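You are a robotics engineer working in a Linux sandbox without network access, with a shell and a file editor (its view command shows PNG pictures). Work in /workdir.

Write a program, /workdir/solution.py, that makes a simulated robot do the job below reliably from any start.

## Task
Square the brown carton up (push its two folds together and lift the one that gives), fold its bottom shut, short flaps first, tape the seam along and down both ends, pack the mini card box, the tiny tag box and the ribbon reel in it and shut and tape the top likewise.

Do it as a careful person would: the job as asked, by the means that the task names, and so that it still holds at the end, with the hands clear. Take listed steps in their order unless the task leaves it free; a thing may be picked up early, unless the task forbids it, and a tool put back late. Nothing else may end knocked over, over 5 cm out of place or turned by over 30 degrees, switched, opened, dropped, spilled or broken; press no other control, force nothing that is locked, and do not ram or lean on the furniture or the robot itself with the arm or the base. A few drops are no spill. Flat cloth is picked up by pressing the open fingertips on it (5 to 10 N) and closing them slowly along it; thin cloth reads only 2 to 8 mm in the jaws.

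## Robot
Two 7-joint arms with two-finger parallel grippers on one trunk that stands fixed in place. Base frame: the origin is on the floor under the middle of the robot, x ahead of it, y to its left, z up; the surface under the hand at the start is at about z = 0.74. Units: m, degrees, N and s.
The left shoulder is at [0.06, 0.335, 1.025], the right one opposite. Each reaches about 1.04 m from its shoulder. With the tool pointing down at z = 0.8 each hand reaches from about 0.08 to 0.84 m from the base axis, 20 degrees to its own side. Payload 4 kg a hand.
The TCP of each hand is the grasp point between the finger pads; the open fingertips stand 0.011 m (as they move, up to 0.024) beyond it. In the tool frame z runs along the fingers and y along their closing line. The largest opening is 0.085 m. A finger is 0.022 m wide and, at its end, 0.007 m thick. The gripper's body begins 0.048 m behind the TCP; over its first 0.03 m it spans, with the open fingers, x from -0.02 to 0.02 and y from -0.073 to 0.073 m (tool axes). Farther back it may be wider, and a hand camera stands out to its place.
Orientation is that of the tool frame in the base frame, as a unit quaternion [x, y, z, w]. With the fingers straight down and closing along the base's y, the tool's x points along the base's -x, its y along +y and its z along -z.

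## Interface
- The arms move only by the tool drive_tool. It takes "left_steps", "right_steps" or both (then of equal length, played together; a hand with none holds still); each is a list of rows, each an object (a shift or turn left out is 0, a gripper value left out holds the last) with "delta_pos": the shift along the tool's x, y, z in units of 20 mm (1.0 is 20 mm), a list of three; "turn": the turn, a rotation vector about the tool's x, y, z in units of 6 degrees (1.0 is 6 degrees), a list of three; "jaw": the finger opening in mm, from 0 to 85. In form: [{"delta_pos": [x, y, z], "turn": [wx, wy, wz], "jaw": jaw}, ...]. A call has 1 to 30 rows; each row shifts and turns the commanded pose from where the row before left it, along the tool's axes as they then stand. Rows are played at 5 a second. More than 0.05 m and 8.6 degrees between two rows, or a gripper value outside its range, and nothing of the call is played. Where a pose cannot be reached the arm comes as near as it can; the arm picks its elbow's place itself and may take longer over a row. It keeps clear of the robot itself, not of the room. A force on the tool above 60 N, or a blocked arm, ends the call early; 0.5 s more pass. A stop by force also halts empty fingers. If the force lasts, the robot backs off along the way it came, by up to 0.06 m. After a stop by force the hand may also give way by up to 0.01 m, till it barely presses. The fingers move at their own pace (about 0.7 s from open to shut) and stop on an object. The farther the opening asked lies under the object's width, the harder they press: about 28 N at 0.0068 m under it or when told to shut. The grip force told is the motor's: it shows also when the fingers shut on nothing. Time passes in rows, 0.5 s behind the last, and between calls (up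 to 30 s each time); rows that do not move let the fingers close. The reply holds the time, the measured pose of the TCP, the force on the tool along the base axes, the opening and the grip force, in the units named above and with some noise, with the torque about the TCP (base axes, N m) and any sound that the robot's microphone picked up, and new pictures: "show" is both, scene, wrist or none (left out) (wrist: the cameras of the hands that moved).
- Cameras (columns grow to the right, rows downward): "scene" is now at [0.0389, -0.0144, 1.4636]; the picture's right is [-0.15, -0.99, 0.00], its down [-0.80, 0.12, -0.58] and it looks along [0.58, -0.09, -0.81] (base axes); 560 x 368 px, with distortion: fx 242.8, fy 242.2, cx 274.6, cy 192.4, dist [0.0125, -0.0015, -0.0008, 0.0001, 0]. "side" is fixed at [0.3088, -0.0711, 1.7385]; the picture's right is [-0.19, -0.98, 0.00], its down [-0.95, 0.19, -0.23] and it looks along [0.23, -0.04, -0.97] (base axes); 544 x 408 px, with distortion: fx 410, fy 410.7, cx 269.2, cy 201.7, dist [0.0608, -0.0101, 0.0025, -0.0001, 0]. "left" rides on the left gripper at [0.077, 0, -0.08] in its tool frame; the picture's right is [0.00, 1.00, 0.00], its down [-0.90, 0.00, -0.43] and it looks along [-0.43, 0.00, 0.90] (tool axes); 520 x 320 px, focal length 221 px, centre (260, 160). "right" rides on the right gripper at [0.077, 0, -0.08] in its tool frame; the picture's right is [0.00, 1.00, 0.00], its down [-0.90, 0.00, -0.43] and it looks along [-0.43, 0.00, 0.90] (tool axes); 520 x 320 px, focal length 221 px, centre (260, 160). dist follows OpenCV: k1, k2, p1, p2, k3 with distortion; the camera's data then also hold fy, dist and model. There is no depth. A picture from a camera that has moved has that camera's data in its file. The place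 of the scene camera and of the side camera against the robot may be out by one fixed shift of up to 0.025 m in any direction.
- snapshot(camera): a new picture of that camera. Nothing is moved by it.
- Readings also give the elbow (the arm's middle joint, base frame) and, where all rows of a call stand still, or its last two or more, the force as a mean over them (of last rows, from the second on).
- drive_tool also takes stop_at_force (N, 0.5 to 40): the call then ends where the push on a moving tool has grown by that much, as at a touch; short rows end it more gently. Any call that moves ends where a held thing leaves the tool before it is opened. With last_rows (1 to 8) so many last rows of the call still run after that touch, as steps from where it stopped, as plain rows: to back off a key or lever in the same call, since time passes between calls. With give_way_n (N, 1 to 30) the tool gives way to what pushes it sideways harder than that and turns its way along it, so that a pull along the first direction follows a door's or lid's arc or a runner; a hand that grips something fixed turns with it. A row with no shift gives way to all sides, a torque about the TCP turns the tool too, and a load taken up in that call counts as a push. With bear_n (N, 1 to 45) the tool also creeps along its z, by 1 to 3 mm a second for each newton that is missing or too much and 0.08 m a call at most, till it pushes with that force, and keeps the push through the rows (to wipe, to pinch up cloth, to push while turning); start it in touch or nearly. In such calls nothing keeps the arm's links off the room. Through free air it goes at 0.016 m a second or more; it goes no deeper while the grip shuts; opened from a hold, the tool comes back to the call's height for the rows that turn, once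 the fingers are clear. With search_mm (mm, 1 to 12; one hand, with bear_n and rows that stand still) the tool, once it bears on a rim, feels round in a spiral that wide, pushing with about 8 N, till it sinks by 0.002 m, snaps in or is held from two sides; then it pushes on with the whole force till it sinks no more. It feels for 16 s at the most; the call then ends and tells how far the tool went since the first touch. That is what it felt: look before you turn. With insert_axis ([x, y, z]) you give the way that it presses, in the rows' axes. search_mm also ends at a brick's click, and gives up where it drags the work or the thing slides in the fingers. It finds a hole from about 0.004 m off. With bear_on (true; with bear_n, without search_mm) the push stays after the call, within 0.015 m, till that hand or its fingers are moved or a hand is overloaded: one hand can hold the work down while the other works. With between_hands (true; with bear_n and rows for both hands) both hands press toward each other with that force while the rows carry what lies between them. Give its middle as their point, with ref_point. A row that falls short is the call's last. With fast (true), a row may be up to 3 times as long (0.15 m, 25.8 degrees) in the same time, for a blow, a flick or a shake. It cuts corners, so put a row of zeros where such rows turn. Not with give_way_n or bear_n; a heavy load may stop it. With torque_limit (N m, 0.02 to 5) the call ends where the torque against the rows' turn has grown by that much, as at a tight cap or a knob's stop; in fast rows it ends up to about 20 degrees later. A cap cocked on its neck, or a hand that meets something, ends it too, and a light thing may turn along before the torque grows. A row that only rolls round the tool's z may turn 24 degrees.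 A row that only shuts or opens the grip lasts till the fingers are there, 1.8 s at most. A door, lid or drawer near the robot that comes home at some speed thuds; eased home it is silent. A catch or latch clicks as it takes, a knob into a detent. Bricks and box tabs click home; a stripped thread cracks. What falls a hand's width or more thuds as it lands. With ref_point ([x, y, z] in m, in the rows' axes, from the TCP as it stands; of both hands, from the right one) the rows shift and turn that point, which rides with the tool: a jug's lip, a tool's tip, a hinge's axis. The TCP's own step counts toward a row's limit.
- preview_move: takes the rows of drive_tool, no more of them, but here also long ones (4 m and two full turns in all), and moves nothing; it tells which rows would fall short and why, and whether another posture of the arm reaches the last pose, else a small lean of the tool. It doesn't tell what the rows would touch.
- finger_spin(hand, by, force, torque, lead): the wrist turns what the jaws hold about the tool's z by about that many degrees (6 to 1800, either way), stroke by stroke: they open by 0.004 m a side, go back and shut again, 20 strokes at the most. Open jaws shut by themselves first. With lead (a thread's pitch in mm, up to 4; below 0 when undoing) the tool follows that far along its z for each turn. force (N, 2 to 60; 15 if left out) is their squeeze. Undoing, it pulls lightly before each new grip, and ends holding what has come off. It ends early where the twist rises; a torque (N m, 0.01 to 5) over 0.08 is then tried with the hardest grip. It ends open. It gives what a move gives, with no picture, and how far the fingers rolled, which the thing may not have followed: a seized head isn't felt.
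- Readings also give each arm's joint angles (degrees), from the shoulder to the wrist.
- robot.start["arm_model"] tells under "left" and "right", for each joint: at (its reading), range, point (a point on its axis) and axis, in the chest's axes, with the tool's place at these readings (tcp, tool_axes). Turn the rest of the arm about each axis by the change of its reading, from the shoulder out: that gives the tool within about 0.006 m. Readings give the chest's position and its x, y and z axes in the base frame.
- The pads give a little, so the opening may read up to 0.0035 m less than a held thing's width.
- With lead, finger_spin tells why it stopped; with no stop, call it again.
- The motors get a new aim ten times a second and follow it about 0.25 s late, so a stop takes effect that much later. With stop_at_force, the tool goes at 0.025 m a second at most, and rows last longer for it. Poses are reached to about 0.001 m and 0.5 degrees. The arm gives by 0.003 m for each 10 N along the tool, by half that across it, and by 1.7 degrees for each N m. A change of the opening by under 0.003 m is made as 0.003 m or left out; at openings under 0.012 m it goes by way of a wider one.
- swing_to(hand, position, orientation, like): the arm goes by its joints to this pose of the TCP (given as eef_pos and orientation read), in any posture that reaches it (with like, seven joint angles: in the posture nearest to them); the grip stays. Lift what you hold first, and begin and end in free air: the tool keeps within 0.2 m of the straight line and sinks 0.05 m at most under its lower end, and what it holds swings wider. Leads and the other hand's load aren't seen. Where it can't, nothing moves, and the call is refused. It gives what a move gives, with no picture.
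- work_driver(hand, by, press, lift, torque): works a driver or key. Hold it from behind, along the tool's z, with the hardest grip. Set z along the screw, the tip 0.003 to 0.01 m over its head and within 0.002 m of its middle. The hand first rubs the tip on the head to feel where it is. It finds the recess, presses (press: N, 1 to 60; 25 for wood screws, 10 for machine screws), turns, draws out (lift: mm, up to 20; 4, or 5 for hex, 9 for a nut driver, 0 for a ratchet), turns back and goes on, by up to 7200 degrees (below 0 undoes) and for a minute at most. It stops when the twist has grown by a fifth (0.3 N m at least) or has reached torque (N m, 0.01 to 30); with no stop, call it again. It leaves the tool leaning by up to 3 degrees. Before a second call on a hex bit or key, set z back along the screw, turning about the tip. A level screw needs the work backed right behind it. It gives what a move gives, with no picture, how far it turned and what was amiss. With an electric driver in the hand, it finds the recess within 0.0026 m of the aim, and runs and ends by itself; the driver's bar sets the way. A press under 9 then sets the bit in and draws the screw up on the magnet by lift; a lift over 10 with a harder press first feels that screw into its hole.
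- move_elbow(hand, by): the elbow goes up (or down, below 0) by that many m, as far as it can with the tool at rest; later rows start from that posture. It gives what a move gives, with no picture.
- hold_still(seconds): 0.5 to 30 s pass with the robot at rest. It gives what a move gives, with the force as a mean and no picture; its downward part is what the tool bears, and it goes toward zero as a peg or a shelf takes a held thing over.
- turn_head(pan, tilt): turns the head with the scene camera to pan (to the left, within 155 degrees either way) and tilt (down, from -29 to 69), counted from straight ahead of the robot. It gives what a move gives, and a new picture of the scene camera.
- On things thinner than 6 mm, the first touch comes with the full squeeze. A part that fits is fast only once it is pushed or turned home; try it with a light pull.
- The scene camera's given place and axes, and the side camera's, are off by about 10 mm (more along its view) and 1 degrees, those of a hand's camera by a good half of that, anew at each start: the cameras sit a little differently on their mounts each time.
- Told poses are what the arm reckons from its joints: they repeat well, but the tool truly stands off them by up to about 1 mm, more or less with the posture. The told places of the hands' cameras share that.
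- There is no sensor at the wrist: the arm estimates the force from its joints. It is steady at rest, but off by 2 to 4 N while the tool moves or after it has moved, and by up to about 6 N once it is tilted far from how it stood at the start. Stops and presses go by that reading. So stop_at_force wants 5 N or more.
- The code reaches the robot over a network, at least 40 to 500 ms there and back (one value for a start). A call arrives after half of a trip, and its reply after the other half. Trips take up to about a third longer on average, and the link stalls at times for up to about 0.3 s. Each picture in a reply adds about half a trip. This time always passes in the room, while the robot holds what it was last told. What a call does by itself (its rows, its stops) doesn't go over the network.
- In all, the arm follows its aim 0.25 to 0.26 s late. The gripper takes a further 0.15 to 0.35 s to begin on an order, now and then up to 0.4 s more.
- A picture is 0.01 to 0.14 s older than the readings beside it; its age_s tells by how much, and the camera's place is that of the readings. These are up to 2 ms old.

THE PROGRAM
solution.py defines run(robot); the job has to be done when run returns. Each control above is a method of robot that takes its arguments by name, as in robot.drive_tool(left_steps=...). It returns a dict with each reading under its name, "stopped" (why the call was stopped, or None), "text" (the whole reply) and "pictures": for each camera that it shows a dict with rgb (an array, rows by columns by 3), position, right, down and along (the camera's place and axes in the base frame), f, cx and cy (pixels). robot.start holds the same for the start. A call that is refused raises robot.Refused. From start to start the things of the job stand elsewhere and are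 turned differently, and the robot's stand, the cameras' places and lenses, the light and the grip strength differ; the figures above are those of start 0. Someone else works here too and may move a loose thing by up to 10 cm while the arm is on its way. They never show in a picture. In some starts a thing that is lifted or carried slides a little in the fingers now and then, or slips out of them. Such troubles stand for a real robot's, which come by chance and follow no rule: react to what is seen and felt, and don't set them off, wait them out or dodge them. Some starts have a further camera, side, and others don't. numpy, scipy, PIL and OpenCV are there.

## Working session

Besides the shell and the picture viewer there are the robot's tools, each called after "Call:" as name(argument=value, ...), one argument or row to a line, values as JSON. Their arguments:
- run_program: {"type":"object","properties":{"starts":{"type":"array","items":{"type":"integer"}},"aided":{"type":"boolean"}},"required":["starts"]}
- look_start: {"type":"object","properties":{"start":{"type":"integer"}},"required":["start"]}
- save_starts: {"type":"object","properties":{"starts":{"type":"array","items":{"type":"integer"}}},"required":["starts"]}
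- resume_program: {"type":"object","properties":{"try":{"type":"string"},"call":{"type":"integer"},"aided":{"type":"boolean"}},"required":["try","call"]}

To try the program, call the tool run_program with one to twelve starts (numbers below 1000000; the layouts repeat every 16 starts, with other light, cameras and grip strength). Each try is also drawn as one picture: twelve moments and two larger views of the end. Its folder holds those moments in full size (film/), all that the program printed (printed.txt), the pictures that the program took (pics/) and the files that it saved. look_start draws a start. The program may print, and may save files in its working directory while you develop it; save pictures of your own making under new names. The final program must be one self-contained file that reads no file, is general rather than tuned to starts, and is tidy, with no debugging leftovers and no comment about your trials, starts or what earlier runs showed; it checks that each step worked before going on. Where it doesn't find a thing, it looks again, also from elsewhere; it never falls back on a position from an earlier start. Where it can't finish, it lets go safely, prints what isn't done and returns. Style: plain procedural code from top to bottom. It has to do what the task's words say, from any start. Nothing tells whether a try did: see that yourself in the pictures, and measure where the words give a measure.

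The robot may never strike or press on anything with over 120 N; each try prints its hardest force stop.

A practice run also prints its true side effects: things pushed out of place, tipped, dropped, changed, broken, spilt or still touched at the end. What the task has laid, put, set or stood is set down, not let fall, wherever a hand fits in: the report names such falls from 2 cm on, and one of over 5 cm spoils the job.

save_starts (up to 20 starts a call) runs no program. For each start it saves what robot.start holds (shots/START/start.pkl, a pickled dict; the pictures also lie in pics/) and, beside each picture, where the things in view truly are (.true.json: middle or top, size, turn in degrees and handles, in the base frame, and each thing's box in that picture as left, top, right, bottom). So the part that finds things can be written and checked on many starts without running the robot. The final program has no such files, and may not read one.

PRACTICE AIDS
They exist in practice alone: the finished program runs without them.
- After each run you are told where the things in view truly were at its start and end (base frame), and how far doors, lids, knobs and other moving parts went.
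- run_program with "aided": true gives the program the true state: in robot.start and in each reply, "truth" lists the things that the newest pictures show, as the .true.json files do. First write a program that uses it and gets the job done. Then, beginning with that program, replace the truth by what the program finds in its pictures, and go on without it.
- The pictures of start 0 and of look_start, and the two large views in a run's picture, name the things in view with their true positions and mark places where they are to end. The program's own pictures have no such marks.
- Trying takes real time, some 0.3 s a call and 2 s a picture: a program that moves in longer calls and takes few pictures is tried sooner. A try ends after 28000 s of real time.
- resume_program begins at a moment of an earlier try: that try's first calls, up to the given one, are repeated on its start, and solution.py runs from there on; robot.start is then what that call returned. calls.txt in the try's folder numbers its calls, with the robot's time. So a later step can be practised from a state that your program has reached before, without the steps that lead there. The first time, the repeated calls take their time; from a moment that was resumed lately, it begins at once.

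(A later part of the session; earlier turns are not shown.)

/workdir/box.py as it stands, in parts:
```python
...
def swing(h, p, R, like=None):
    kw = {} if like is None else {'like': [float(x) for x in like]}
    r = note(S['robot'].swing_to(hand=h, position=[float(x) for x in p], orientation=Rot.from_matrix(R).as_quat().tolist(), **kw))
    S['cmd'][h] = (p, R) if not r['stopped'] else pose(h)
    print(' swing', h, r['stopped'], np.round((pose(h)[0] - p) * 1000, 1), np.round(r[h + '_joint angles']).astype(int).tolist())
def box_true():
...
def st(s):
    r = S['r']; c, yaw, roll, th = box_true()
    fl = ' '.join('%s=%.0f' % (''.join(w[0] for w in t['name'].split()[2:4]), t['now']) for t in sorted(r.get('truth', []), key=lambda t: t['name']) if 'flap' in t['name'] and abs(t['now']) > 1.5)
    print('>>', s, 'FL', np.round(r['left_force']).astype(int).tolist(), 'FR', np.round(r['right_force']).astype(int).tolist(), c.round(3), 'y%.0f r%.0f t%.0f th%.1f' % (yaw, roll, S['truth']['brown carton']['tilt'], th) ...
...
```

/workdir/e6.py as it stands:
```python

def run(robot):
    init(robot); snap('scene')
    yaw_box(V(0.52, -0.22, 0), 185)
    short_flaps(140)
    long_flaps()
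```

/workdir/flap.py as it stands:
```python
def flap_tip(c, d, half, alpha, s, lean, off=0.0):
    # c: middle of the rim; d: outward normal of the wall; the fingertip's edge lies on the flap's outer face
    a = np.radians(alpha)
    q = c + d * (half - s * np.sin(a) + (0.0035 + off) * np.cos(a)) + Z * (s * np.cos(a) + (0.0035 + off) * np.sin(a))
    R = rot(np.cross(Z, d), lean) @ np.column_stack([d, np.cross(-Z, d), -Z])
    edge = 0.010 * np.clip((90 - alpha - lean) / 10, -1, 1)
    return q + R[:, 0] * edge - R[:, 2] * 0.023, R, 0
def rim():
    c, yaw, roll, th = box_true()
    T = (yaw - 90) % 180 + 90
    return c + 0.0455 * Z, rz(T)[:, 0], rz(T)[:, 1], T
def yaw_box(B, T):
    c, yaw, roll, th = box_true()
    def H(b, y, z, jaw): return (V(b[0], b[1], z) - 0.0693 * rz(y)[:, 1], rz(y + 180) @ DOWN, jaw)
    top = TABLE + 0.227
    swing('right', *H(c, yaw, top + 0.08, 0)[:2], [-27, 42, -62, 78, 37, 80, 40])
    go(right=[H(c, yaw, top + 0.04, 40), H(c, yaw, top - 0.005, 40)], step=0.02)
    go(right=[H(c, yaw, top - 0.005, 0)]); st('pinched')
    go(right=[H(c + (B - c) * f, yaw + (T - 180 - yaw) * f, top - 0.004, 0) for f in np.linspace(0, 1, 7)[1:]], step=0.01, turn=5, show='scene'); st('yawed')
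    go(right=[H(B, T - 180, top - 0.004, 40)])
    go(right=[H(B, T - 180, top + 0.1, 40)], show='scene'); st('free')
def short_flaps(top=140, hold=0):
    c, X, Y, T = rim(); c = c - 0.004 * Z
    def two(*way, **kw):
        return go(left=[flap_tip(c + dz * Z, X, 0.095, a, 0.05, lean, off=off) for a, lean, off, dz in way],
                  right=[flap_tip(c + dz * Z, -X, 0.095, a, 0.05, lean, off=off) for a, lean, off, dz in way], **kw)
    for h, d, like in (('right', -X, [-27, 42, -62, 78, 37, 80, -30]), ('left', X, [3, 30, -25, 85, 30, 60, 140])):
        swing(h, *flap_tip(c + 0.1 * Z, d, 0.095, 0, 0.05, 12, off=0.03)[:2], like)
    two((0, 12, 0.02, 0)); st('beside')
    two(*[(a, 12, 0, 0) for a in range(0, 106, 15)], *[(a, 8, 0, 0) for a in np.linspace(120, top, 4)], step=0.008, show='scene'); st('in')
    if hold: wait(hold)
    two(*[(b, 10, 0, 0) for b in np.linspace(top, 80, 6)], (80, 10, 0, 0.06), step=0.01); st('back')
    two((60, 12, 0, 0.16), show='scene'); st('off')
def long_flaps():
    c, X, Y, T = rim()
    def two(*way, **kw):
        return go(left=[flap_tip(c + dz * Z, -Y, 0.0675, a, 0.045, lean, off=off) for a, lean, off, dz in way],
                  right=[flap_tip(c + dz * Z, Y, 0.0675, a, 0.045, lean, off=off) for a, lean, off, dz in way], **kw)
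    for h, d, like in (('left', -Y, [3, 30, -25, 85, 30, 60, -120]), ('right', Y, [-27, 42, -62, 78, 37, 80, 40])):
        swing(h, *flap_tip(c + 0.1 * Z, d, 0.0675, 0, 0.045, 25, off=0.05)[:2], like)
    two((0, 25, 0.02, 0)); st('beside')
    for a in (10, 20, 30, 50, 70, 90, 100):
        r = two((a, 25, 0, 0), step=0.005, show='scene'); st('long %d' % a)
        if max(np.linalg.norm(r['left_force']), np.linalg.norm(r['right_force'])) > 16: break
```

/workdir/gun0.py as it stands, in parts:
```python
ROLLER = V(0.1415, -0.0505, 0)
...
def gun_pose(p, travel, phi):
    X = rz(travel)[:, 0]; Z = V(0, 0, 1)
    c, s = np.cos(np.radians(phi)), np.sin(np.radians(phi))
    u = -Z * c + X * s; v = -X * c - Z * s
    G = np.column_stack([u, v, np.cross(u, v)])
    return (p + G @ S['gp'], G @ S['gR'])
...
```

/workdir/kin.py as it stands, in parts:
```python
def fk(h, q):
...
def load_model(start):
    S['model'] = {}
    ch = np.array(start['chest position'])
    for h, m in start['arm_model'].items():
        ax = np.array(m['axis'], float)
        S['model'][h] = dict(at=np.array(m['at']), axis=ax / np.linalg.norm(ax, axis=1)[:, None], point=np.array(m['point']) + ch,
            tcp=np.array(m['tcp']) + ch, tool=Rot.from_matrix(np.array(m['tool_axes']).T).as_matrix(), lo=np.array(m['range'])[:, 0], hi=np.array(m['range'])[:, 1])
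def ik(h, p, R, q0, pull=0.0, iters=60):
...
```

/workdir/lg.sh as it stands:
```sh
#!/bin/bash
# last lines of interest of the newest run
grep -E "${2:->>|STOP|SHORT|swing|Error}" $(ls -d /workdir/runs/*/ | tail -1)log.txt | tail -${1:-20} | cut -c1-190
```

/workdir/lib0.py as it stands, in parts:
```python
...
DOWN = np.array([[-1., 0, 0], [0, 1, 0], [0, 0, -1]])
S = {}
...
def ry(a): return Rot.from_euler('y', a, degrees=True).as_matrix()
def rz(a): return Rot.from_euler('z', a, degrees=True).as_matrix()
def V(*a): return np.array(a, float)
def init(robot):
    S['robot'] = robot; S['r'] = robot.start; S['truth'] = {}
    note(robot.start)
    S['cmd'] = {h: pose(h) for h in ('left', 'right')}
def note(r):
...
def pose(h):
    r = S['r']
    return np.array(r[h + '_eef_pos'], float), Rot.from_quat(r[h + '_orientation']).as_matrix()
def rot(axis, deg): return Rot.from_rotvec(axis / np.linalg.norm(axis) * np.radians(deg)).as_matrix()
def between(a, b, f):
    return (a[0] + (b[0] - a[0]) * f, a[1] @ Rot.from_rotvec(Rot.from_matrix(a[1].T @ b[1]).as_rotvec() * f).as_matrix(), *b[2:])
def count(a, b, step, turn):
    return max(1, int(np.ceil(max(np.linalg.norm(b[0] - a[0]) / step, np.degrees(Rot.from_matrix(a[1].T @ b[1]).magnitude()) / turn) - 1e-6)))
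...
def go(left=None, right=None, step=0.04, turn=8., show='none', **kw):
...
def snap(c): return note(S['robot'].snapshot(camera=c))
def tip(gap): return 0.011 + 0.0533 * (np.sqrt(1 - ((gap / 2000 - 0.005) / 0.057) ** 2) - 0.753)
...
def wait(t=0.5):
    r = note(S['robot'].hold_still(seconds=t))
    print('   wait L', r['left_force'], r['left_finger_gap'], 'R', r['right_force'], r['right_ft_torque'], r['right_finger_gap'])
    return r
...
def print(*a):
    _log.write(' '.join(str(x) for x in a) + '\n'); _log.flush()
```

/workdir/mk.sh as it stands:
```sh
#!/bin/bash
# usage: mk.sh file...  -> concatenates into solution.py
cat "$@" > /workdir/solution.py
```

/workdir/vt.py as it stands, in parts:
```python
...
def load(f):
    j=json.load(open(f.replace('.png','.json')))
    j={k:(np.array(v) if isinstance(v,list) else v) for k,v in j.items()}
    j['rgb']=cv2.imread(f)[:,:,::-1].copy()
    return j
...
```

Call:
resume_program(
  try="016_start0",
  call=38,
  aided=true,
)

```text
start 0: the program crashed; ended at 222 s after 8 calls; force stops 0; side effects: none; picture: runs/018_start0/film.png
truly, at the start (base frame, m): brown carton middle [0.481, -0.077, 0.742], turned -83.0 degrees; mini card box middle [0.633, 0.079, 0.756], turned 9.0 degrees; brown carton inside top [0.442, -0.082, 0.811], turned -83.0 degrees; tiny tag box middle [0.503, 0.1, 0.754], turned 144.0 degrees; ribbon reel middle [0.764, 0.078, 0.753], turned -167.0 degrees; brown carton back top flap middle [0.576, -0.202, 0.75], turned to 0.0 degrees (shut 90.0, open 0.0); brown carton back wall middle [0.497, -0.211, 0.75], turned to 178.0 degrees (shut 90.0, open 0.0); brown carton back bottom flap middle [0.417, -0.221, 0.75], turned to 0.0 degrees (shut 90.0, open 0.0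); red tape gun middle [0.538, -0.52, 0.769], turned 5.0 degrees; brown carton front top flap middle [0.56, -0.068, 0.742], turned to 0.0 degrees (shut 90.0, open 0.0); brown carton left top flap middle [0.553, -0.041, 0.748], turned to 0.0 degrees (shut 90.0, open 0.0); brown carton left wall middle [0.478, -0.05, 0.748], turned to 2.0 degrees (shut 90.0, open 0.0); brown carton front bottom flap middle [0.401, -0.087, 0.742], turned to 0.0 degrees (shut 90.0, open 0.0); carton leaflet middle [0.878, -0.221, 0.873], turned -81.0 degrees; brown carton left bottom flap middle [0.402, -0.059, 0.748], turned to 0.0 degrees (shut 90.0, open 0.0)
truly, at the end (base frame, m): brown carton middle [0.522, -0.291, 0.854], turned 5.0 degrees; mini card box middle [0.633, 0.079, 0.756], turned 9.0 degrees; brown carton inside top [0.516, -0.222, 0.894], turned 5.0 degrees; tiny tag box middle [0.503, 0.1, 0.754], turned 144.0 degrees; ribbon reel middle [0.764, 0.078, 0.753], turned -167.0 degrees; brown carton front bottom flap middle [0.522, -0.291, 0.934], turned to 0.0 degrees (shut 90.0, open 0.0); brown carton left bottom flap middle [0.431, -0.23, 0.93], turned to -0.0 degrees (shut 90.0, open 0.0); brown carton right bottom flap middle [0.624, -0.213, 0.93], turned to 0.0 degrees (shut 90.0, open 0.0); brown carton back bottom flap middle [0.532, -0.152, 0.934], turned to 0.0 degrees (shut 90.0, open 0.0); brown carton left wall middle [0.431, -0.23, 0.854], turned to 80.4 degrees (shut 90.0, open 0.0); brown carton right wall middle [0.624, -0.213, 0.854], turned to 80.4 degrees (shut 90.0, open 0.0); brown carton back wall middle [0.532, -0.152, 0.854], turned to 99.6 degrees (shut 90.0, open 0.0); brown carton front top flap middle [0.522, -0.29, 0.774], turned to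 0.2 degrees (shut 90.0, open 0.0); brown carton left top flap middle [0.431, -0.23, 0.778], turned to -0.0 degrees (shut 90.0, open 0.0); brown carton right top flap middle [0.624, -0.213, 0.778], turned to 0.0 degrees (shut 90.0, open 0.0); brown carton back top flap middle [0.532, -0.153, 0.774], turned to 0.7 degrees (shut 90.0, open 0.0)
truly, parts that move: brown carton back top flap turns from 90 (shut) to 0 (open) degrees: 0 at the start, 0 to 0.7 on the way, 0.7 at the end; brown carton back wall turns from 90 (shut) to 0 (open) degrees: 178 at the start, 92.2 to 178 on the way, 99.6 at the end; brown carton back bottom flap turns from 90 (shut) to 0 (open) degrees: 0 at the start, 0 to 0 on the way, 0 at the end; brown carton front top flap turns from 90 (shut) to 0 (open) degrees: 0 at the start, 0 to 0.2 on the way, 0.2 at the end; brown carton left top flap turns from 90 (shut) to 0 (open) degrees: 0 at the start, 0 to 0 on the way, -0 at the end; brown carton left wall turns from 90 (shut) to 0 (open) degrees: 2 at the start, 2 to 87.8 on the way, 80.4 at the end; brown carton front bottom flap turns from 90 (shut) to 0 (open) degrees: 0 at the start, 0 to 0 on the way, 0 at the end; brown carton left bottom flap turns from 90 (shut) to 0 (open) degrees: 0 at the start, 0 to 0 on the way, -0 at the end
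Traceback (most recent call last):
  File "solution.py", line 163, in run
    short_flaps(140)
    ~~~~~~~~~~~^^^^^
  File "solution.py", line 142, in short_flaps
    swing(h, *flap_tip(c + 0.1 * Z, d, 0.095, 0, 0.05, 12, off=0.03)[:2], like)
    ~~~~~^^^^^^^^^^^^^^^^^^^^^^^^^^^^^^^^^^^^^^^^^^^^^^^^^^^^^^^^^^^^^^^^^^^^^^
  File "solution.py", line 73, in swing
    r = note(S['robot'].swing_to(hand=h, position=[float(x) for x in p], orientation=Rot.from_matrix(R).as_quat().tolist(), **kw))
             ~~~~~~~~~~~~~~~~~~~^^^^^^^^^^^^^^^^^^^^^^^^^^^^^^^^^^^^^^^^^^^^^^^^^^^^^^^^^^^^^^^^^^^^^^^^^^^^^^^^^^^^^^^^^^^^^^^^^
Refused: it found no way there; nothing moved
```

```bash
cd /workdir; ./lg.sh 26
```

```text
 swing right None [ 0.5 -0.1  0.2] [-111, -40, -82, 92, -40, 94, -54]
>> pinched FL [2, -2, 4] FR [0, 1, -1] [ 0.497 -0.209  0.854] y-83 r-90 t90 th87.8 
>> yawed FL [2, -2, 4] FR [-1, 2, -2] [ 0.527 -0.221  0.854] y5 r-91 t90 th80.4 
>> free FL [2, -2, 4] FR [0, 1, -1] [ 0.527 -0.222  0.854] y5 r-90 t90 th80.4 
```

```bash
cd /workdir
python3 - <<'EOF'
s=open('/workdir/kin.py').read()
i=s.index("def ik(")
s=s[:i]+'''def ik(h, p, R, q0, iters=16):
    m = S['model'][h]; q = np.array(q0, float)
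    mid, half = (m['lo'] + m['hi']) / 2, (m['hi'] - m['lo']) / 2
    for i in range(iters):
        c, C, pts, axs = fk(h, q)
        e = np.r_[p - c, 0.3 * Rot.from_matrix(R @ C.T).as_rotvec()]
        J = np.vstack([np.cross(axs, c - pts).T, 0.3 * axs.T])
        Ji = J.T @ np.linalg.inv(J @ J.T + 1e-4 * np.eye(6))
        dq = Ji @ e
        if i < iters - 6:
            pull = -30 * ((q - mid) / half) ** 7 / half
            pull[2] -= 0.003 * (q[2] + 25)
            dq += (np.eye(7) - Ji @ J) @ pull
        elif np.linalg.norm(e) < 2e-4: break
        q = np.clip(q + np.degrees(dq) * min(1, 0.4 / max(1e-9, np.abs(dq).max())), m['lo'], m['hi'])
    return q, np.linalg.norm(e)
def margin(h, q):
    m = S['model'][h]
    return np.minimum(q - m['lo'], m['hi'] - q).min()
def follow(h, q, way):
    qs = []
    for a, b in zip([way[0]] + way, way):
        n = count(a, b, 0.06, 15)
        for i in range(n):
            q, e = ik(h, *between(a, b, (i + 1) / n)[:2], q, 12 if qs else 30)
            if e > 0.002: return -1, qs
            qs.append(q)
    return min(margin(h, q) for q in qs), qs
def postures(h, way):
    out = []
    for wrist in ((10, 70), (-90, 60), (90, 60), (100, -60), (-100, -60)):
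        for q7 in (-110, 0, 110):
            q, e = ik(h, *way[0][:2], [0 if h == 'left' else -20, 45, -25, 90, *wrist, q7], 30)
            if e < 0.002 and q[1] > 0 and abs(q[2] + 25) < 60 and all(np.abs(q - o[1]).max() > 40 for o in out):
                out.append((follow(h, q, way)[0], q))
    return sorted(out, key=lambda o: -o[0])
def reach(h, way):
    """Brings the hand to way[0] in a posture from which the rest of the way can be followed."""
    now = np.array(S['r'][h + '_joint angles'])
    if follow(h, now, [S['cmd'][h]] + way)[0] > 12:
        return go(**{h: way[:1]})
    found = postures(h, way)
    m, q = max(found, key=lambda o: min(o[0], 20) - 0.02 * np.abs(o[1] - now).sum())
    print(' swing plan', h, 'margin %.0f' % m, q.round().astype(int).tolist())
    swing(h, *way[0][:2], q)
'''
open('/workdir/kin.py','w').write(s)
s=open('/workdir/flap.py').read()
s=s.replace("""    swing('right', *H(c, yaw, top + 0.08, 0)[:2], [-27, 42, -62, 78, 37, 80, 40])
""","""    reach('right', [H(c, yaw, top + 0.08, 40), H(c, yaw, top, 40), H(B, T - 180, top, 0)])
""")
s=s.replace("""    for h, d, like in (('right', -X, [-27, 42, -62, 78, 37, 80, -30]), ('left', X, [3, 30, -25, 85, 30, 60, 140])):
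        swing(h, *flap_tip(c + 0.1 * Z, d, 0.095, 0, 0.05, 12, off=0.03)[:2], like)
""","""    for h, d in (('right', -X), ('left', X)):
        reach(h, [flap_tip(c + 0.1 * Z, d, 0.095, 0, 0.05, 12, off=0.03), flap_tip(c, d, 0.095, 0, 0.05, 12), flap_tip(c, d, 0.095, 140, 0.05, 8)])
""")
s=s.replace("""    for h, d, like in (('left', -Y, [3, 30, -25, 85, 30, 60, -120]), ('right', Y, [-27, 42, -62, 78, 37, 80, 40])):
        swing(h, *flap_tip(c + 0.1 * Z, d, 0.0675, 0, 0.045, 25, off=0.05)[:2], like)
""","""    for h, d in (('left', -Y), ('right', Y)):
        reach(h, [flap_tip(c + 0.1 * Z, d, 0.0675, 0, 0.045, 25, off=0.05), flap_tip(c, d, 0.0675, 0, 0.045, 25), flap_tip(c, d, 0.0675, 90, 0.045, 25)])
""")
open('/workdir/flap.py','w').write(s)
s=open('/workdir/lib0.py').read()
s=s.replace("""    S['cmd'] = {h""","""    if 'arm_model' in robot.start: load_model(robot.start)
    else: print('NO MODEL')
    S['cmd'] = {h""")
open('/workdir/lib0.py','w').write(s)
EOF
./mk.sh lib0.py kin.py box.py flap.py e6.py
```

```text
(no output)
```

Call:
resume_program(
  try="016_start0",
  call=38,
  aided=true,
)

```text
start 0: the program crashed; ended at 221 s after 7 calls; force stops 0; side effects: none; picture: runs/019_start0/film.png
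truly, at the start (base frame, m): brown carton middle [0.481, -0.077, 0.742], turned -83.0 degrees; mini card box middle [0.633, 0.079, 0.756], turned 9.0 degrees; brown carton inside top [0.442, -0.082, 0.811], turned -83.0 degrees; tiny tag box middle [0.503, 0.1, 0.754], turned 144.0 degrees; ribbon reel middle [0.764, 0.078, 0.753], turned -167.0 degrees; brown carton back top flap middle [0.576, -0.202, 0.75], turned to 0.0 degrees (shut 90.0, open 0.0); brown carton back wall middle [0.497, -0.211, 0.75], turned to 178.0 degrees (shut 90.0, open 0.0); brown carton back bottom flap middle [0.417, -0.221, 0.75], turned to 0.0 degrees (shut 90.0, open 0.0); red tape gun middle [0.538, -0.52, 0.769], turned 5.0 degrees; brown carton front top flap middle [0.56, -0.068, 0.742], turned to 0.0 degrees (shut 90.0, open 0.0); brown carton left top flap middle [0.553, -0.041, 0.748], turned to 0.0 degrees (shut 90.0, open 0.0); brown carton left wall middle [0.478, -0.05, 0.748], turned to 2.0 degrees (shut 90.0, open 0.0); brown carton front bottom flap middle [0.401, -0.087, 0.742], turned to 0.0 degrees (shut 90.0, open 0.0); carton leaflet middle [0.878, -0.221, 0.873], turned -81.0 degrees; brown carton left bottom flap middle [0.402, -0.059, 0.748], turned to 0.0 degrees (shut 90.0, open 0.0)
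truly, at the end (base frame, m): brown carton middle [0.523, -0.29, 0.854], turned 5.0 degrees; mini card box middle [0.633, 0.079, 0.756], turned 9.0 degrees; brown carton inside top [0.517, -0.221, 0.894], turned 5.0 degrees; tiny tag box middle [0.503, 0.1, 0.754], turned 144.0 degrees; ribbon reel middle [0.764, 0.078, 0.753], turned -167.0 degrees; brown carton front bottom flap middle [0.523, -0.29, 0.934], turned to -0.2 degrees (shut 90.0, open 0.0); brown carton left bottom flap middle [0.43, -0.228, 0.93], turned to -0.0 degrees (shut 90.0, open 0.0); brown carton right bottom flap middle [0.623, -0.213, 0.93], turned to 0.0 degrees (shut 90.0, open 0.0); brown carton back bottom flap middle [0.531, -0.151, 0.934], turned to 0.0 degrees (shut 90.0, open 0.0); brown carton left wall middle [0.43, -0.228, 0.854], turned to 81.3 degrees (shut 90.0, open 0.0); brown carton right wall middle [0.623, -0.212, 0.854], turned to 81.3 degrees (shut 90.0, open 0.0); brown carton back wall middle [0.531, -0.151, 0.854], turned to 98.7 degrees (shut 90.0, open 0.0); brown carton front top flap middle [0.523, -0.29, 0.774], turned to 0.2 degrees (shut 90.0, open 0.0); brown carton left top flap middle [0.43, -0.228, 0.778], turned to -0.0 degrees (shut 90.0, open 0.0); brown carton right top flap middle [0.623, -0.213, 0.778], turned to 0.0 degrees (shut 90.0, open 0.0); brown carton back top flap middle [0.531, -0.152, 0.774], turned to 0.7 degrees (shut 90.0, open 0.0)
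truly, parts that move: brown carton back top flap turns from 90 (shut) to 0 (open) degrees: 0 at the start, 0 to 0.7 on the way, 0.7 at the end; brown carton back wall turns from 90 (shut) to 0 (open) degrees: 178 at the start, 92.2 to 178 on the way, 98.7 at the end; brown carton back bottom flap turns from 90 (shut) to 0 (open) degrees: 0 at the start, 0 to 0 on the way, 0 at the end; brown carton front top flap turns from 90 (shut) to 0 (open) degrees: 0 at the start, 0 to 0.2 on the way, 0.2 at the end; brown carton left top flap turns from 90 (shut) to 0 (open) degrees: 0 at the start, 0 to 0 on the way, -0 at the end; brown carton left wall turns from 90 (shut) to 0 (open) degrees: 2 at the start, 2 to 87.8 on the way, 81.3 at the end; brown carton front bottom flap turns from 90 (shut) to 0 (open) degrees: 0 at the start, -0.2 to 0.1 on the way, -0.2 at the end; brown carton left bottom flap turns from 90 (shut) to 0 (open) degrees: 0 at the start, 0 to 0 on the way, -0 at the end
Traceback (most recent call last):
  File "solution.py", line 227, in run
    short_flaps(140)
    ~~~~~~~~~~~^^^^^
  File "solution.py", line 206, in short_flaps
    reach(h, [flap_tip(c + 0.1 * Z, d, 0.095, 0, 0.05, 12, off=0.03), flap_tip(c, d, 0.095, 0, 0.05, 12), flap_tip(c, d, 0.095, 140, 0.05, 8)])
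    ~~~~~^^^^^^^^^^^^^^^^^^^^^^^^^^^^^^^^^^^^^^^^^^^^^^^^^^^^^^^^^^^^^^^^^^^^^^^^^^^^^^^^^^^^^^^^^^^^^^^^^^^^^^^^^^^^^^^^^^^^^^^^^^^^^^^^^^^^^^
  File "solution.py", line 130, in reach
    m, q = max(found, key=lambda o: min(o[0], 20) - 0.02 * np.abs(o[1] - now).sum())
           ~~~^^^^^^^^^^^^^^^^^^^^^^^^^^^^^^^^^^^^^^^^^^^^^^^^^^^^^^^^^^^^^^^^^^^^^^
ValueError: max() iterable argument is empty
```

```bash
cd /workdir; ./lg.sh 30 '>>|STOP|SHORT|swing|MODEL'
```

```text
 swing plan right margin 42 [-4, 13, -26, 93, 6, 75, -106]
 swing right None [ 0.8 -0.   0.2] [-4, 13, -25, 93, 5, 75, -106]
>> pinched FL [1, 0, 4] FR [0, 2, -2] [ 0.496 -0.209  0.854] y-83 r-90 t90 th87.8 
>> yawed FL [2, 0, 4] FR [-1, 0, 0] [ 0.527 -0.22   0.854] y5 r-90 t90 th81.3 
>> free FL [1, 0, 4] FR [0, 1, -1] [ 0.527 -0.221  0.854] y5 r-90 t90 th81.3 
```

```bash
cd /workdir; python3 - <<'EOF'
s=open('/workdir/flap.py').read()
i=s.index("def short_flaps"); j=s.index("def long_flaps")
s=s[:i]+'''def short_flaps(top=140, hold=0):
    c, X, Y, T = rim(); c = c - 0.004 * Z
    def tipway(h, way):
        return [flap_tip(c + dz * Z, X if h == 'left' else -X, 0.095, a, 0.05, (22 if a < 100 else 12) if h == 'left' else 0, off=off) for a, off, dz in way]
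    def two(*way, **kw): return go(left=tipway('left', way), right=tipway('right', way), **kw)
    for h in ('right', 'left'):
        reach(h, tipway(h, [(0, 0.02, 0.06), (0, 0, 0), (140, 0, 0)]))
    two((0, 0.02, 0)); st('beside')
    two(*[(a, 0, 0) for a in range(0, 106, 15)], *[(a, 0, 0) for a in np.linspace(120, top, 4)], step=0.008, show='scene'); st('in')
    if hold: wait(hold)
    two(*[(b, 0, 0) for b in np.linspace(top, 80, 6)], (80, 0, 0.06), step=0.01); st('back')
    two((60, 0, 0.10), show='scene'); st('off')
    p, R = pose('right'); go(right=[(p + 0.12 * Y + 0.06 * X, R)])
'''+s[j:]
s=s.replace("flap_tip(c + 0.1 * Z, d, 0.0675, 0, 0.045, 25, off=0.05)","flap_tip(c + 0.08 * Z, d, 0.0675, 0, 0.045, 25, off=0.05)")
open('/workdir/flap.py','w').write(s)
EOF
sed -i 's/0.52, -0.22/0.50, -0.24/' e6.py
./mk.sh lib0.py kin.py box.py flap.py e6.py
```

```text
(no output)
```

Call:
resume_program(
  try="016_start0",
  call=38,
  aided=true,
)

```text
start 0: the program ran to its end; ended at 261 s after 19 calls; force stops 0; side effects: carton back bottom is still touched; carton front bottom is still touched; picture: runs/020_start0/film.png
truly, at the start (base frame, m): brown carton middle [0.481, -0.077, 0.742], turned -83.0 degrees; mini card box middle [0.633, 0.079, 0.756], turned 9.0 degrees; brown carton inside top [0.442, -0.082, 0.811], turned -83.0 degrees; tiny tag box middle [0.503, 0.1, 0.754], turned 144.0 degrees; ribbon reel middle [0.764, 0.078, 0.753], turned -167.0 degrees; brown carton back top flap middle [0.576, -0.202, 0.75], turned to 0.0 degrees (shut 90.0, open 0.0); brown carton back wall middle [0.497, -0.211, 0.75], turned to 178.0 degrees (shut 90.0, open 0.0); brown carton back bottom flap middle [0.417, -0.221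, 0.75], turned to 0.0 degrees (shut 90.0, open 0.0); red tape gun middle [0.538, -0.52, 0.769], turned 5.0 degrees; brown carton front top flap middle [0.56, -0.068, 0.742], turned to 0.0 degrees (shut 90.0, open 0.0); brown carton left top flap middle [0.553, -0.041, 0.748], turned to 0.0 degrees (shut 90.0, open 0.0); brown carton left wall middle [0.478, -0.05, 0.748], turned to 2.0 degrees (shut 90.0, open 0.0); brown carton front bottom flap middle [0.401, -0.087, 0.742], turned to 0.0 degrees (shut 90.0, open 0.0); carton leaflet middle [0.878, -0.221, 0.873], turned -81.0 degrees; brown carton left bottom flap middle [0.402, -0.059, 0.748], turned to 0.0 degrees (shut 90.0, open 0.0)
truly, at the end (base frame, m): brown carton middle [0.509, -0.312, 0.854], turned 1.0 degrees; mini card box middle [0.633, 0.079, 0.756], turned 9.0 degrees; brown carton inside top [0.508, -0.242, 0.894], turned 1.0 degrees; tiny tag box middle [0.503, 0.1, 0.754], turned 144.0 degrees; ribbon reel middle [0.764, 0.078, 0.753], turned -167.0 degrees; brown carton front bottom flap middle [0.509, -0.307, 0.934], turned to 8.4 degrees (shut 90.0, open 0.0); brown carton back bottom flap middle [0.507, -0.179, 0.934], turned to 9.5 degrees (shut 90.0, open 0.0); brown carton back wall middle [0.507, -0.173, 0.854], turned to 90.3 degrees (shut 90.0, open 0.0); brown carton left bottom flap middle [0.444, -0.243, 0.908], turned to 69.9 degrees (shut 90.0, open 0.0); brown carton right bottom flap middle [0.572, -0.241, 0.906], turned to 72.9 degrees (shut 90.0, open 0.0); brown carton left wall middle [0.411, -0.244, 0.854], turned to 89.7 degrees (shut 90.0, open 0.0); brown carton right wall middle [0.605, -0.24, 0.854], turned to 89.7 degrees (shut 90.0, open 0.0); brown carton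 front top flap middle [0.509, -0.311, 0.774], turned to 0.7 degrees (shut 90.0, open 0.0); brown carton back top flap middle [0.507, -0.173, 0.774], turned to 0.1 degrees (shut 90.0, open 0.0); brown carton left top flap middle [0.411, -0.244, 0.778], turned to -0.0 degrees (shut 90.0, open 0.0); brown carton right top flap middle [0.605, -0.241, 0.778], turned to 0.0 degrees (shut 90.0, open 0.0)
truly, parts that move: brown carton back top flap turns from 90 (shut) to 0 (open) degrees: 0 at the start, 0 to 0.8 on the way, 0.1 at the end; brown carton back wall turns from 90 (shut) to 0 (open) degrees: 178 at the start, 90.3 to 178 on the way, 90.3 at the end; brown carton back bottom flap turns from 90 (shut) to 0 (open) degrees: 0 at the start, 0 to 9.5 on the way, 9.5 at the end; brown carton front top flap turns from 90 (shut) to 0 (open) degrees: 0 at the start, 0 to 0.7 on the way, 0.7 at the end; brown carton left top flap turns from 90 (shut) to 0 (open) degrees: 0 at the start, 0 to 0 on the way, -0 at the end; brown carton left wall turns from 90 (shut) to 0 (open) degrees: 2 at the start, 2 to 89.7 on the way, 89.7 at the end; brown carton front bottom flap turns from 90 (shut) to 0 (open) degrees: 0 at the start, -0.3 to 8.4 on the way, 8.4 at the end; brown carton left bottom flap turns from 90 (shut) to 0 (open) degrees: 0 at the start, 0 to 134.3 on the way, 69.9 at the end
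```

```bash
cd /workdir; ./lg.sh 30 '>>|STOP|SHORT|swing|MODEL'
```

```text
 swing plan right margin 42 [-4, 13, -26, 93, 6, 75, -106]
 swing right None [ 0.3 -0.1 -0.4] [-2, 13, -23, 93, 5, 75, -106]
>> pinched FL [1, -1, 4] FR [0, 3, -2] [ 0.497 -0.209  0.854] y-83 r-90 t90 th87.7 
>> yawed FL [1, -2, 3] FR [-1, 0, 0] [ 0.508 -0.241  0.854] y5 r-91 t90 th80.5 
>> free FL [1, -2, 3] FR [0, 1, 0] [ 0.508 -0.241  0.854] y5 r-90 t90 th80.5 
 swing plan left margin 27 [65, 49, -19, 42, -144, -88, -83]
 swing left None [ 0.2  0.6 -0.2] [65, 49, -21, 42, -142, -88, -84]
>> beside FL [0, -3, 2] FR [0, 0, 0] [ 0.508 -0.241  0.854] y5 r-90 t90 th80.5 
>> in FL [5, -1, 3] FR [-1, 0, 2] [ 0.505 -0.242  0.854] y4 r-90 t90 th87.7 lb=134 rb=140
>> back FL [0, 0, -1] FR [0, 0, -1] [ 0.506 -0.242  0.854] y4 r-90 t90 th87.6 lb=70 rb=73
>> off FL [0, -2, 2] FR [0, 1, -1] [ 0.506 -0.242  0.854] y4 r-90 t90 th87.6 lb=70 rb=73
>> beside FL [1, -1, 4] FR [1, 1, -1] [ 0.506 -0.242  0.854] y4 r-90 t90 th87.6 lb=70 rb=73
>> long 10 FL [-1, 4, 4] FR [3, -4, 0] [ 0.507 -0.242  0.854] y2 r-90 t90 th89.4 bb=8 fb=7 lb=70 rb=73
>> long 20 FL [-4, 15, 8] FR [2, -14, 3] [ 0.508 -0.243  0.854] y1 r-90 t90 th89.7 bb=10 fb=8 lb=70 rb=73
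```

```bash
cd /workdir
cat > off.py <<'EOF'
import pickle
exec(open('lib0.py').read().split("_log = ")[0]); exec(open('kin.py').read()); exec(open('gun0.py').read())
st0 = pickle.load(open('shots/0/start.pkl','rb')); load_model(st0)
Z = V(0,0,1)
EOF
cat > k3.py <<'EOF'
exec(open('off.py').read())
import sys
def tape_way(B,T,top,f0,f1):
    X=rz(T)[:,0]; c=V(*B,top)
    return [gun_pose(c+x*X+z*Z,T,f) for x,z,f in [(-.125,-.045,f0),(-.11,0,f0),(-.09,.012,0),(0,.012,0),(.09,.012,f1),(.11,0,f1),(.11,-.05,f1),(.11,-.05,-40)]]
for tau in (0,38):
  for cam in (0,180):
    S['gp']=V(-.045,-.017,0)-ROLLER; S['gR']=ry(-tau)@rz(180)@DOWN@rz(cam)
    for B in [(.5,-.24),(.45,-.28)]:
      s=''
      for T in (170,185,200,215):
        o=postures('right',tape_way(B,T,.903,10,-55))
        s+=' T%d:%s'%(T,'%.0f'%o[0][0] if o else '--')
      print(tau,cam,B,s,S['gR'][:,2].round(2))
EOF
time python3 k3.py
```

```text
0 0 (0.5, -0.24)  T170:-1 T185:16 T200:-- T215:-- [ 0.  0. -1.]
0 0 (0.45, -0.28)  T170:-1 T185:17 T200:7 T215:-- [ 0.  0. -1.]
0 180 (0.5, -0.24)  T170:-1 T185:16 T200:-- T215:-- [ 0.  0. -1.]
0 180 (0.45, -0.28)  T170:-1 T185:17 T200:5 T215:-- [ 0.  0. -1.]
38 0 (0.5, -0.24)  T170:-1 T185:-1 T200:-- T215:-- [ 0.62  0.   -0.79]
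38 0 (0.45, -0.28)  T170:-1 T185:0 T200:-1 T215:-- [ 0.62  0.   -0.79]
38 180 (0.5, -0.24)  T170:-1 T185:-1 T200:-- T215:-- [ 0.62  0.   -0.79]
38 180 (0.45, -0.28)  T170:-1 T185:0 T200:-1 T215:-- [ 0.62  0.   -0.79]
real	0m6.392s
user	0m6.290s
sys	0m0.108s
```

```bash
cd /workdir; cat > k3.py <<'EOF'
exec(open('off.py').read())
def tape_way(B,T,top,f0,f1):
    X=rz(T)[:,0]; c=V(*B,top)
    return [gun_pose(c+x*X+z*Z,T,f) for x,z,f in [(-.125,-.045,f0),(-.11,0,f0),(-.09,.012,0),(0,.012,0),(.09,.012,f1),(.11,0,f1),(.11,-.05,f1),(.11,-.05,-40)]]
def best(way):
    out=[]
    for q7 in (-100,0,100):
        q,e=ik('right',*way[0],[-38,58,-10,97,132,-72,q7],30)
        if e<.002: out.append(follow('right',q,way))
    return max(out,key=lambda o:o[0]) if out else (-9,[])
for tau in (0,-15):
    S['gp']=V(-.045,-.017,0)-ROLLER; S['gR']=ry(-tau)@rz(180)@DOWN
    for T in (170,180,190):
      print('tau',tau,'T',T)
      for x in (.42,.46,.5,.54):
        print('  x',x,' '.join('%3.0f/%3.0f'%tuple(best(tape_way((x,y),T,top,25,-55))[0] for top in (.903,.838)) for y in (-.12,-.18,-.24,-.30)))
m,qs=best(tape_way((.5,-.24),180,.838,25,-55)); print(np.array(qs)[::2].round().astype(int))
EOF
time python3 k3.py
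```

```text
tau 0 T 170
  x 0.42  -1/ -1  -1/ -1  -1/ -1  -1/ -1
  x 0.46  -1/ -1  -1/ -1  -1/ -1   0/ -1
  x 0.5  -1/ -1  -1/ -1  -1/ -1  -1/ -1
  x 0.54  -1/ -1  -1/ -1  -1/ -1  -1/ -1
tau 0 T 180
  x 0.42  -1/ -1  -1/ -1  -1/ -1  -1/ -1
  x 0.46  -1/ -1  -1/ -1   0/ -1   0/ -1
  x 0.5  -1/ -1  -1/ -1  -1/ -1   0/ -1
  x 0.54  -1/ -1  -1/ -9  -9/ -9  -9/ -9
tau 0 T 190
  x 0.42  -1/ -1   0/ -1  -1/ -1  -1/ -1
  x 0.46  -1/ -1   0/ -1   0/ -1   0/ -1
  x 0.5  -1/ -1  -1/ -9  -9/ -9  -9/ -9
  x 0.54  -9/ -9  -9/ -9  -9/ -9  -9/ -9
tau -15 T 170
  x 0.42  -1/ -1  -1/ -1  -1/ -1  -1/ -1
  x 0.46  -1/ -1  -1/ -1  -1/ -1   0/ -1
  x 0.5  -1/ -1  -1/ -1  -1/ -1   0/ -1
  x 0.54  -1/ -1  -1/ -1  -1/ -1   0/ -1
tau -15 T 180
  x 0.42  -1/ -1  -1/ -1  -1/ -1  -1/ -1
  x 0.46  -1/ -1  -1/ -1   0/ -1   0/ -1
  x 0.5  -1/ -1  -1/ -1   0/ -1   0/ -1
  x 0.54  -1/ -1  -1/ -1   0/ -1  -9/ -9
tau -15 T 190
  x 0.42  -1/ -1   0/ -1  -1/ -1  -1/ -1
  x 0.46   0/ -1   0/ -1   0/ -1   0/ -1
  x 0.5   0/ -1   0/ -1   0/ -1   0/ -9
  x 0.54  -9/ -9  -9/ -9  -9/ -9  -9/ -9
[[-26  88 -29  40 113 -96  96]
 [-33  77 -32  60 115 -94 114]
 [-40  70 -35  80 120 -92 136]
 [-49  68 -38  97 128 -88 155]
 [-63  74 -51 109 145 -76 173]
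 [-79  87 -66 122 169 -64 175]]
real	0m12.538s
user	0m12.664s
sys	0m0.056s
```

```bash
cd /workdir; sed -i "s/@rz(180)@DOWN/@DOWN/; s/for q7 in (-100,0,100)/for q7 in (-70,)/" k3.py; time python3 k3.py
```

```text
tau 0 T 170
  x 0.42  -1/ -1  -1/ -1  -1/ -1   1/  1
  x 0.46  -1/ -1  -1/ -1  -1/ -1   3/  4
  x 0.5  -1/ -1  -1/ -1  -1/ -1   7/  7
  x 0.54  -1/ -1  -1/ -1   3/  4  11/  8
tau 0 T 180
  x 0.42  -1/ -1  -1/ -1   2/  3  12/ 12
  x 0.46  -1/ -1  -1/ -1   6/  6  15/ 15
  x 0.5  -1/ -1   3/  3  10/ 11   8/  5
  x 0.54   3/  4   9/ -9  -9/ -9  -9/ -9
tau 0 T 190
  x 0.42  -1/ -1   4/  5  13/ 13  10/  8
  x 0.46   3/  4  10/ 10  13/ 12   4/  4
  x 0.5   9/ 10   6/ -9  -9/ -9  -9/ -9
  x 0.54  -9/ -9  -9/ -9  -9/ -9  -9/ -9
tau -15 T 170
  x 0.42  -1/ -1  -1/ -1  -1/  0   6/  8
  x 0.46  -1/ -1  -1/ -1   2/  4  10/ 12
  x 0.5  -1/  0   1/  4   7/ 10  14/ 17
  x 0.54   4/  7   7/ 10  13/ 15  20/ 21
tau -15 T 180
  x 0.42  -1/ -1  -1/  3   7/ 10  13/ 10
  x 0.46   1/  4   6/  8  12/ 15  18/ 15
  x 0.5   7/ 10  12/ 14  18/ 20  17/ 15
  x 0.54  14/ 17  18/ 20  19/ 15  -9/ -9
tau -15 T 190
  x 0.42   5/  8  10/ 13  14/ 11   8/  6
  x 0.46  11/ 14  17/ 19  17/ 15  12/ 10
  x 0.5  18/ 20  20/ 18  14/ 11   6/ -9
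  x 0.54  -9/ -9  -9/ -9  -9/ -9  -9/ -9
[[-26  88 -29  40 113 -96 -84]
 [-32  77 -32  60 115 -94 -65]
 [-40  69 -33  80 119 -93 -44]
 [-46  66 -33  97 125 -91 -23]
 [-52  65 -32 110 135 -88   7]
 [-58  63 -29 123 145 -82  36]
 [-56  71 -22 122 149 -78  44]]
real	0m6.148s
user	0m6.297s
sys	0m0.044s
```

```bash
cd /workdir
cat > flap.py <<'EOF'

def hand_R(cam, d, lean):
    """Fingers down, the camera toward cam, the wrist leaning toward d."""
    return rot(np.cross(Z, d), lean) @ np.column_stack([cam, np.cross(-Z, cam), -Z])
def touch(q, n, R, gap=0):
    """Pose in which the fingertips' foremost edge lies at q on a face with normal n."""
    lead = -np.clip(R[:, :2].T @ n / 0.15, -1, 1) * (0.010, gap / 2000 + 0.006)
    return q - R[:, :2] @ lead - R[:, 2] * (tip(gap) - 0.001), R, gap
def on_flap(c, d, half, alpha, s, R, off=0.0):
    a = np.radians(alpha)
    n = d * np.cos(a) + Z * np.sin(a)
    return touch(c + d * (half - s * np.sin(a)) + Z * s * np.cos(a) + n * (0.0035 + off), n, R)
def rim():
    c, yaw, roll, th = box_true()
    T = (yaw - 90) % 180 + 90
    return c + 0.0455 * Z, rz(T)[:, 0], rz(T)[:, 1], T
def yaw_box(B, T):
    c, yaw, roll, th = box_true()
    def H(b, y, z, jaw): return (V(b[0], b[1], z) - 0.0693 * rz(y)[:, 1], rz(y + 180) @ DOWN, jaw)
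    top = TABLE + 0.227
    reach('right', [H(c, yaw, top + 0.08, 40), H(c, yaw, top, 40), H(B, T - 180, top, 0)])
    go(right=[H(c, yaw, top + 0.04, 40), H(c, yaw, top - 0.005, 40)], step=0.02)
    go(right=[H(c, yaw, top - 0.005, 0)]); st('pinched')
    go(right=[H(c + (B - c) * f, yaw + (T - 180 - yaw) * f, top - 0.004, 0) for f in np.linspace(0, 1, 7)[1:]], step=0.01, turn=5); st('yawed')
    go(right=[H(B, T - 180, top - 0.004, 40)])
    go(right=[H(B, T - 180, top + 0.06, 40)], show='scene'); st('free')
def shut_flaps(top=128, hold=15):
    c, X, Y, T = rim(); low = c - 0.004 * Z
    RL, RR = hand_R(-X, X, 24), hand_R(-X, X, 0)
    def near(a, off=0, dz=0): return on_flap(low + dz * Z, X, 0.095, a, 0.05, RL, off)
    def far(a, off=0, dz=0): return on_flap(low + dz * Z, -X, 0.095, a, 0.05, RR, off)
    def two(*way, **kw): return go(left=[near(*w) for w in way], right=[far(*w) for w in way], **kw)
    reach('right', [far(0, 0.02, 0.06), far(0), far(top)])
    reach('left', [near(0, 0.02, 0.06), near(0), near(top)])
    two((0, 0.02)); st('beside')
    two(*[(a,) for a in np.linspace(0, top, 10)], step=0.008, show='scene'); st('in')
    if hold: wait(hold)
    two(*[(a,) for a in np.linspace(top, 70, 5)], (60, 0, 0.09), step=0.012, show='scene'); st('back')
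    c, X, Y, T = rim()
    def first(a, off=0, dz=0): return on_flap(c + 0.055 * X + dz * Z, -Y, 0.0675, a, 0.048, RL, off)
    RH = hand_R(Y, Y, 8)
    def spread(z): return (c + 0.03 * Y + z * Z - RH[:, 2] * tip(80), RH, 80)
    go(left=[first(0, 0.02, 0.06)])
    go(right=[spread(0.08)])
    go(left=[first(0, 0.02)], right=[spread(0.04)])
    go(right=[spread(-0.002)], step=0.008, show='scene'); st('spread')
    go(left=[first(a) for a in range(0, 46, 15)], step=0.008, show='scene'); st('first 45')
    go(left=[first(a) for a in (60, 75, 90)] + [first(90, -0.003)], step=0.008, show='scene'); st('first')
    R2 = hand_R(Y, Y, 20)
    def second(a, off=0, dz=0): return on_flap(c - 0.04 * X + dz * Z, Y, 0.0675, a, 0.045, R2, off)
    go(right=[spread(0.085), second(0, 0.02, 0.045), second(0, 0.02)])
    go(right=[second(a) for a in range(0, 91, 15)] + [second(90, -0.003)], step=0.008, show='scene'); st('second')
    def holder(y, z, gap):
        return (c + 0.075 * X + y * Y + (0.0035 + z) * Z + RL[:, 0] * -0.010 * np.sign(-RL[2, 0]) - RL[:, 2] * (tip(gap) - 0.001), RL, gap)
    go(left=[first(90, 0.004), holder(0, 0.005, 0)], step=0.008)
    go(left=[holder(0, 0.004, 36)]); go(left=[holder(0, -0.005, 36)], step=0.004, show='scene'); st('held')
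    p, R = S['cmd']['right']
    go(right=[(p + 0.03 * Z, R), (p + 0.1 * Z + 0.12 * Y, R)], show='both'); st('right off')
EOF
cat > e6.py <<'EOF'

def run(robot):
    init(robot); snap('scene')
    yaw_box(V(0.48, -0.25, 0), 183)
    shut_flaps()
EOF
./mk.sh lib0.py kin.py box.py flap.py e6.py
```

```text
(no output)
```

Call:
resume_program(
  try="016_start0",
  call=38,
  aided=true,
)

```text
start 0: the program ran to its end; ended at 281 s after 25 calls; force stops 0; side effects: none; picture: runs/021_start0/film.png
truly, at the start (base frame, m): brown carton middle [0.481, -0.077, 0.742], turned -83.0 degrees; mini card box middle [0.633, 0.079, 0.756], turned 9.0 degrees; brown carton inside top [0.442, -0.082, 0.811], turned -83.0 degrees; tiny tag box middle [0.503, 0.1, 0.754], turned 144.0 degrees; ribbon reel middle [0.764, 0.078, 0.753], turned -167.0 degrees; brown carton back top flap middle [0.576, -0.202, 0.75], turned to 0.0 degrees (shut 90.0, open 0.0); brown carton back wall middle [0.497, -0.211, 0.75], turned to 178.0 degrees (shut 90.0, open 0.0); brown carton back bottom flap middle [0.417, -0.221, 0.75], turned to 0.0 degrees (shut 90.0, open 0.0); red tape gun middle [0.538, -0.52, 0.769], turned 5.0 degrees; brown carton front top flap middle [0.56, -0.068, 0.742], turned to 0.0 degrees (shut 90.0, open 0.0); brown carton left top flap middle [0.553, -0.041, 0.748], turned to 0.0 degrees (shut 90.0, open 0.0); brown carton left wall middle [0.478, -0.05, 0.748], turned to 2.0 degrees (shut 90.0, open 0.0); brown carton front bottom flap middle [0.401, -0.087, 0.742], turned to 0.0 degrees (shut 90.0, open 0.0); carton leaflet middle [0.878, -0.221, 0.873], turned -81.0 degrees; brown carton left bottom flap middle [0.402, -0.059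, 0.748], turned to 0.0 degrees (shut 90.0, open 0.0)
truly, at the end (base frame, m): brown carton middle [0.525, -0.414, 0.854], turned 37.0 degrees; mini card box middle [0.633, 0.079, 0.756], turned 9.0 degrees; brown carton inside top [0.484, -0.359, 0.893], turned 37.0 degrees; tiny tag box middle [0.503, 0.1, 0.754], turned 144.0 degrees; ribbon reel middle [0.764, 0.078, 0.753], turned -167.0 degrees; brown carton back bottom flap middle [0.449, -0.302, 0.934], turned to 4.9 degrees (shut 90.0, open 0.0); brown carton back wall middle [0.447, -0.299, 0.854], turned to 92.8 degrees (shut 90.0, open 0.0); brown carton front bottom flap middle [0.526, -0.414, 0.934], turned to -0.5 degrees (shut 90.0, open 0.0); brown carton right bottom flap middle [0.535, -0.318, 0.897], turned to 86.9 degrees (shut 90.0, open 0.0); brown carton left bottom flap middle [0.436, -0.396, 0.906], turned to 73.2 degrees (shut 90.0, open 0.0); brown carton back top flap middle [0.446, -0.297, 0.774], turned to -3.8 degrees (shut 90.0, open 0.0); brown carton left wall middle [0.409, -0.415, 0.854], turned to 87.2 degrees (shut 90.0, open 0.0); brown carton right wall middle [0.564, -0.298, 0.854], turned to 87.2 degrees (shut 90.0, open 0.0); brown carton left top flap middle [0.408, -0.415, 0.778], turned to -0.6 degrees (shut 90.0, open 0.0); brown carton right top flap middle [0.564, -0.298, 0.778], turned to 0.0 degrees (shut 90.0, open 0.0); brown carton front top flap middle [0.523, -0.411, 0.774], turned to 6.7 degrees (shut 90.0, open 0.0)
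truly, parts that move: brown carton back top flap turns from 90 (shut) to 0 (open) degrees: 0 at the start, -14.5 to 0.7 on the way, -3.8 at the end; brown carton back wall turns from 90 (shut) to 0 (open) degrees: 178 at the start, 90.1 to 178 on the way, 92.8 at the end; brown carton back bottom flap turns from 90 (shut) to 0 (open) degrees: 0 at the start, -1.5 to 20.2 on the way, 4.9 at the end; brown carton front top flap turns from 90 (shut) to 0 (open) degrees: 0 at the start, 0 to 19.4 on the way, 6.7 at the end; brown carton left top flap turns from 90 (shut) to 0 (open) degrees: 0 at the start, -0.6 to 0 on the way, -0.6 at the end; brown carton left wall turns from 90 (shut) to 0 (open) degrees: 2 at the start, 2 to 89.9 on the way, 87.2 at the end; brown carton front bottom flap turns from 90 (shut) to 0 (open) degrees: 0 at the start, -3.2 to 1.3 on the way, -0.5 at the end; brown carton left bottom flap turns from 90 (shut) to 0 (open) degrees: 0 at the start, 0 to 122.1 on the way, 73.2 at the end
```

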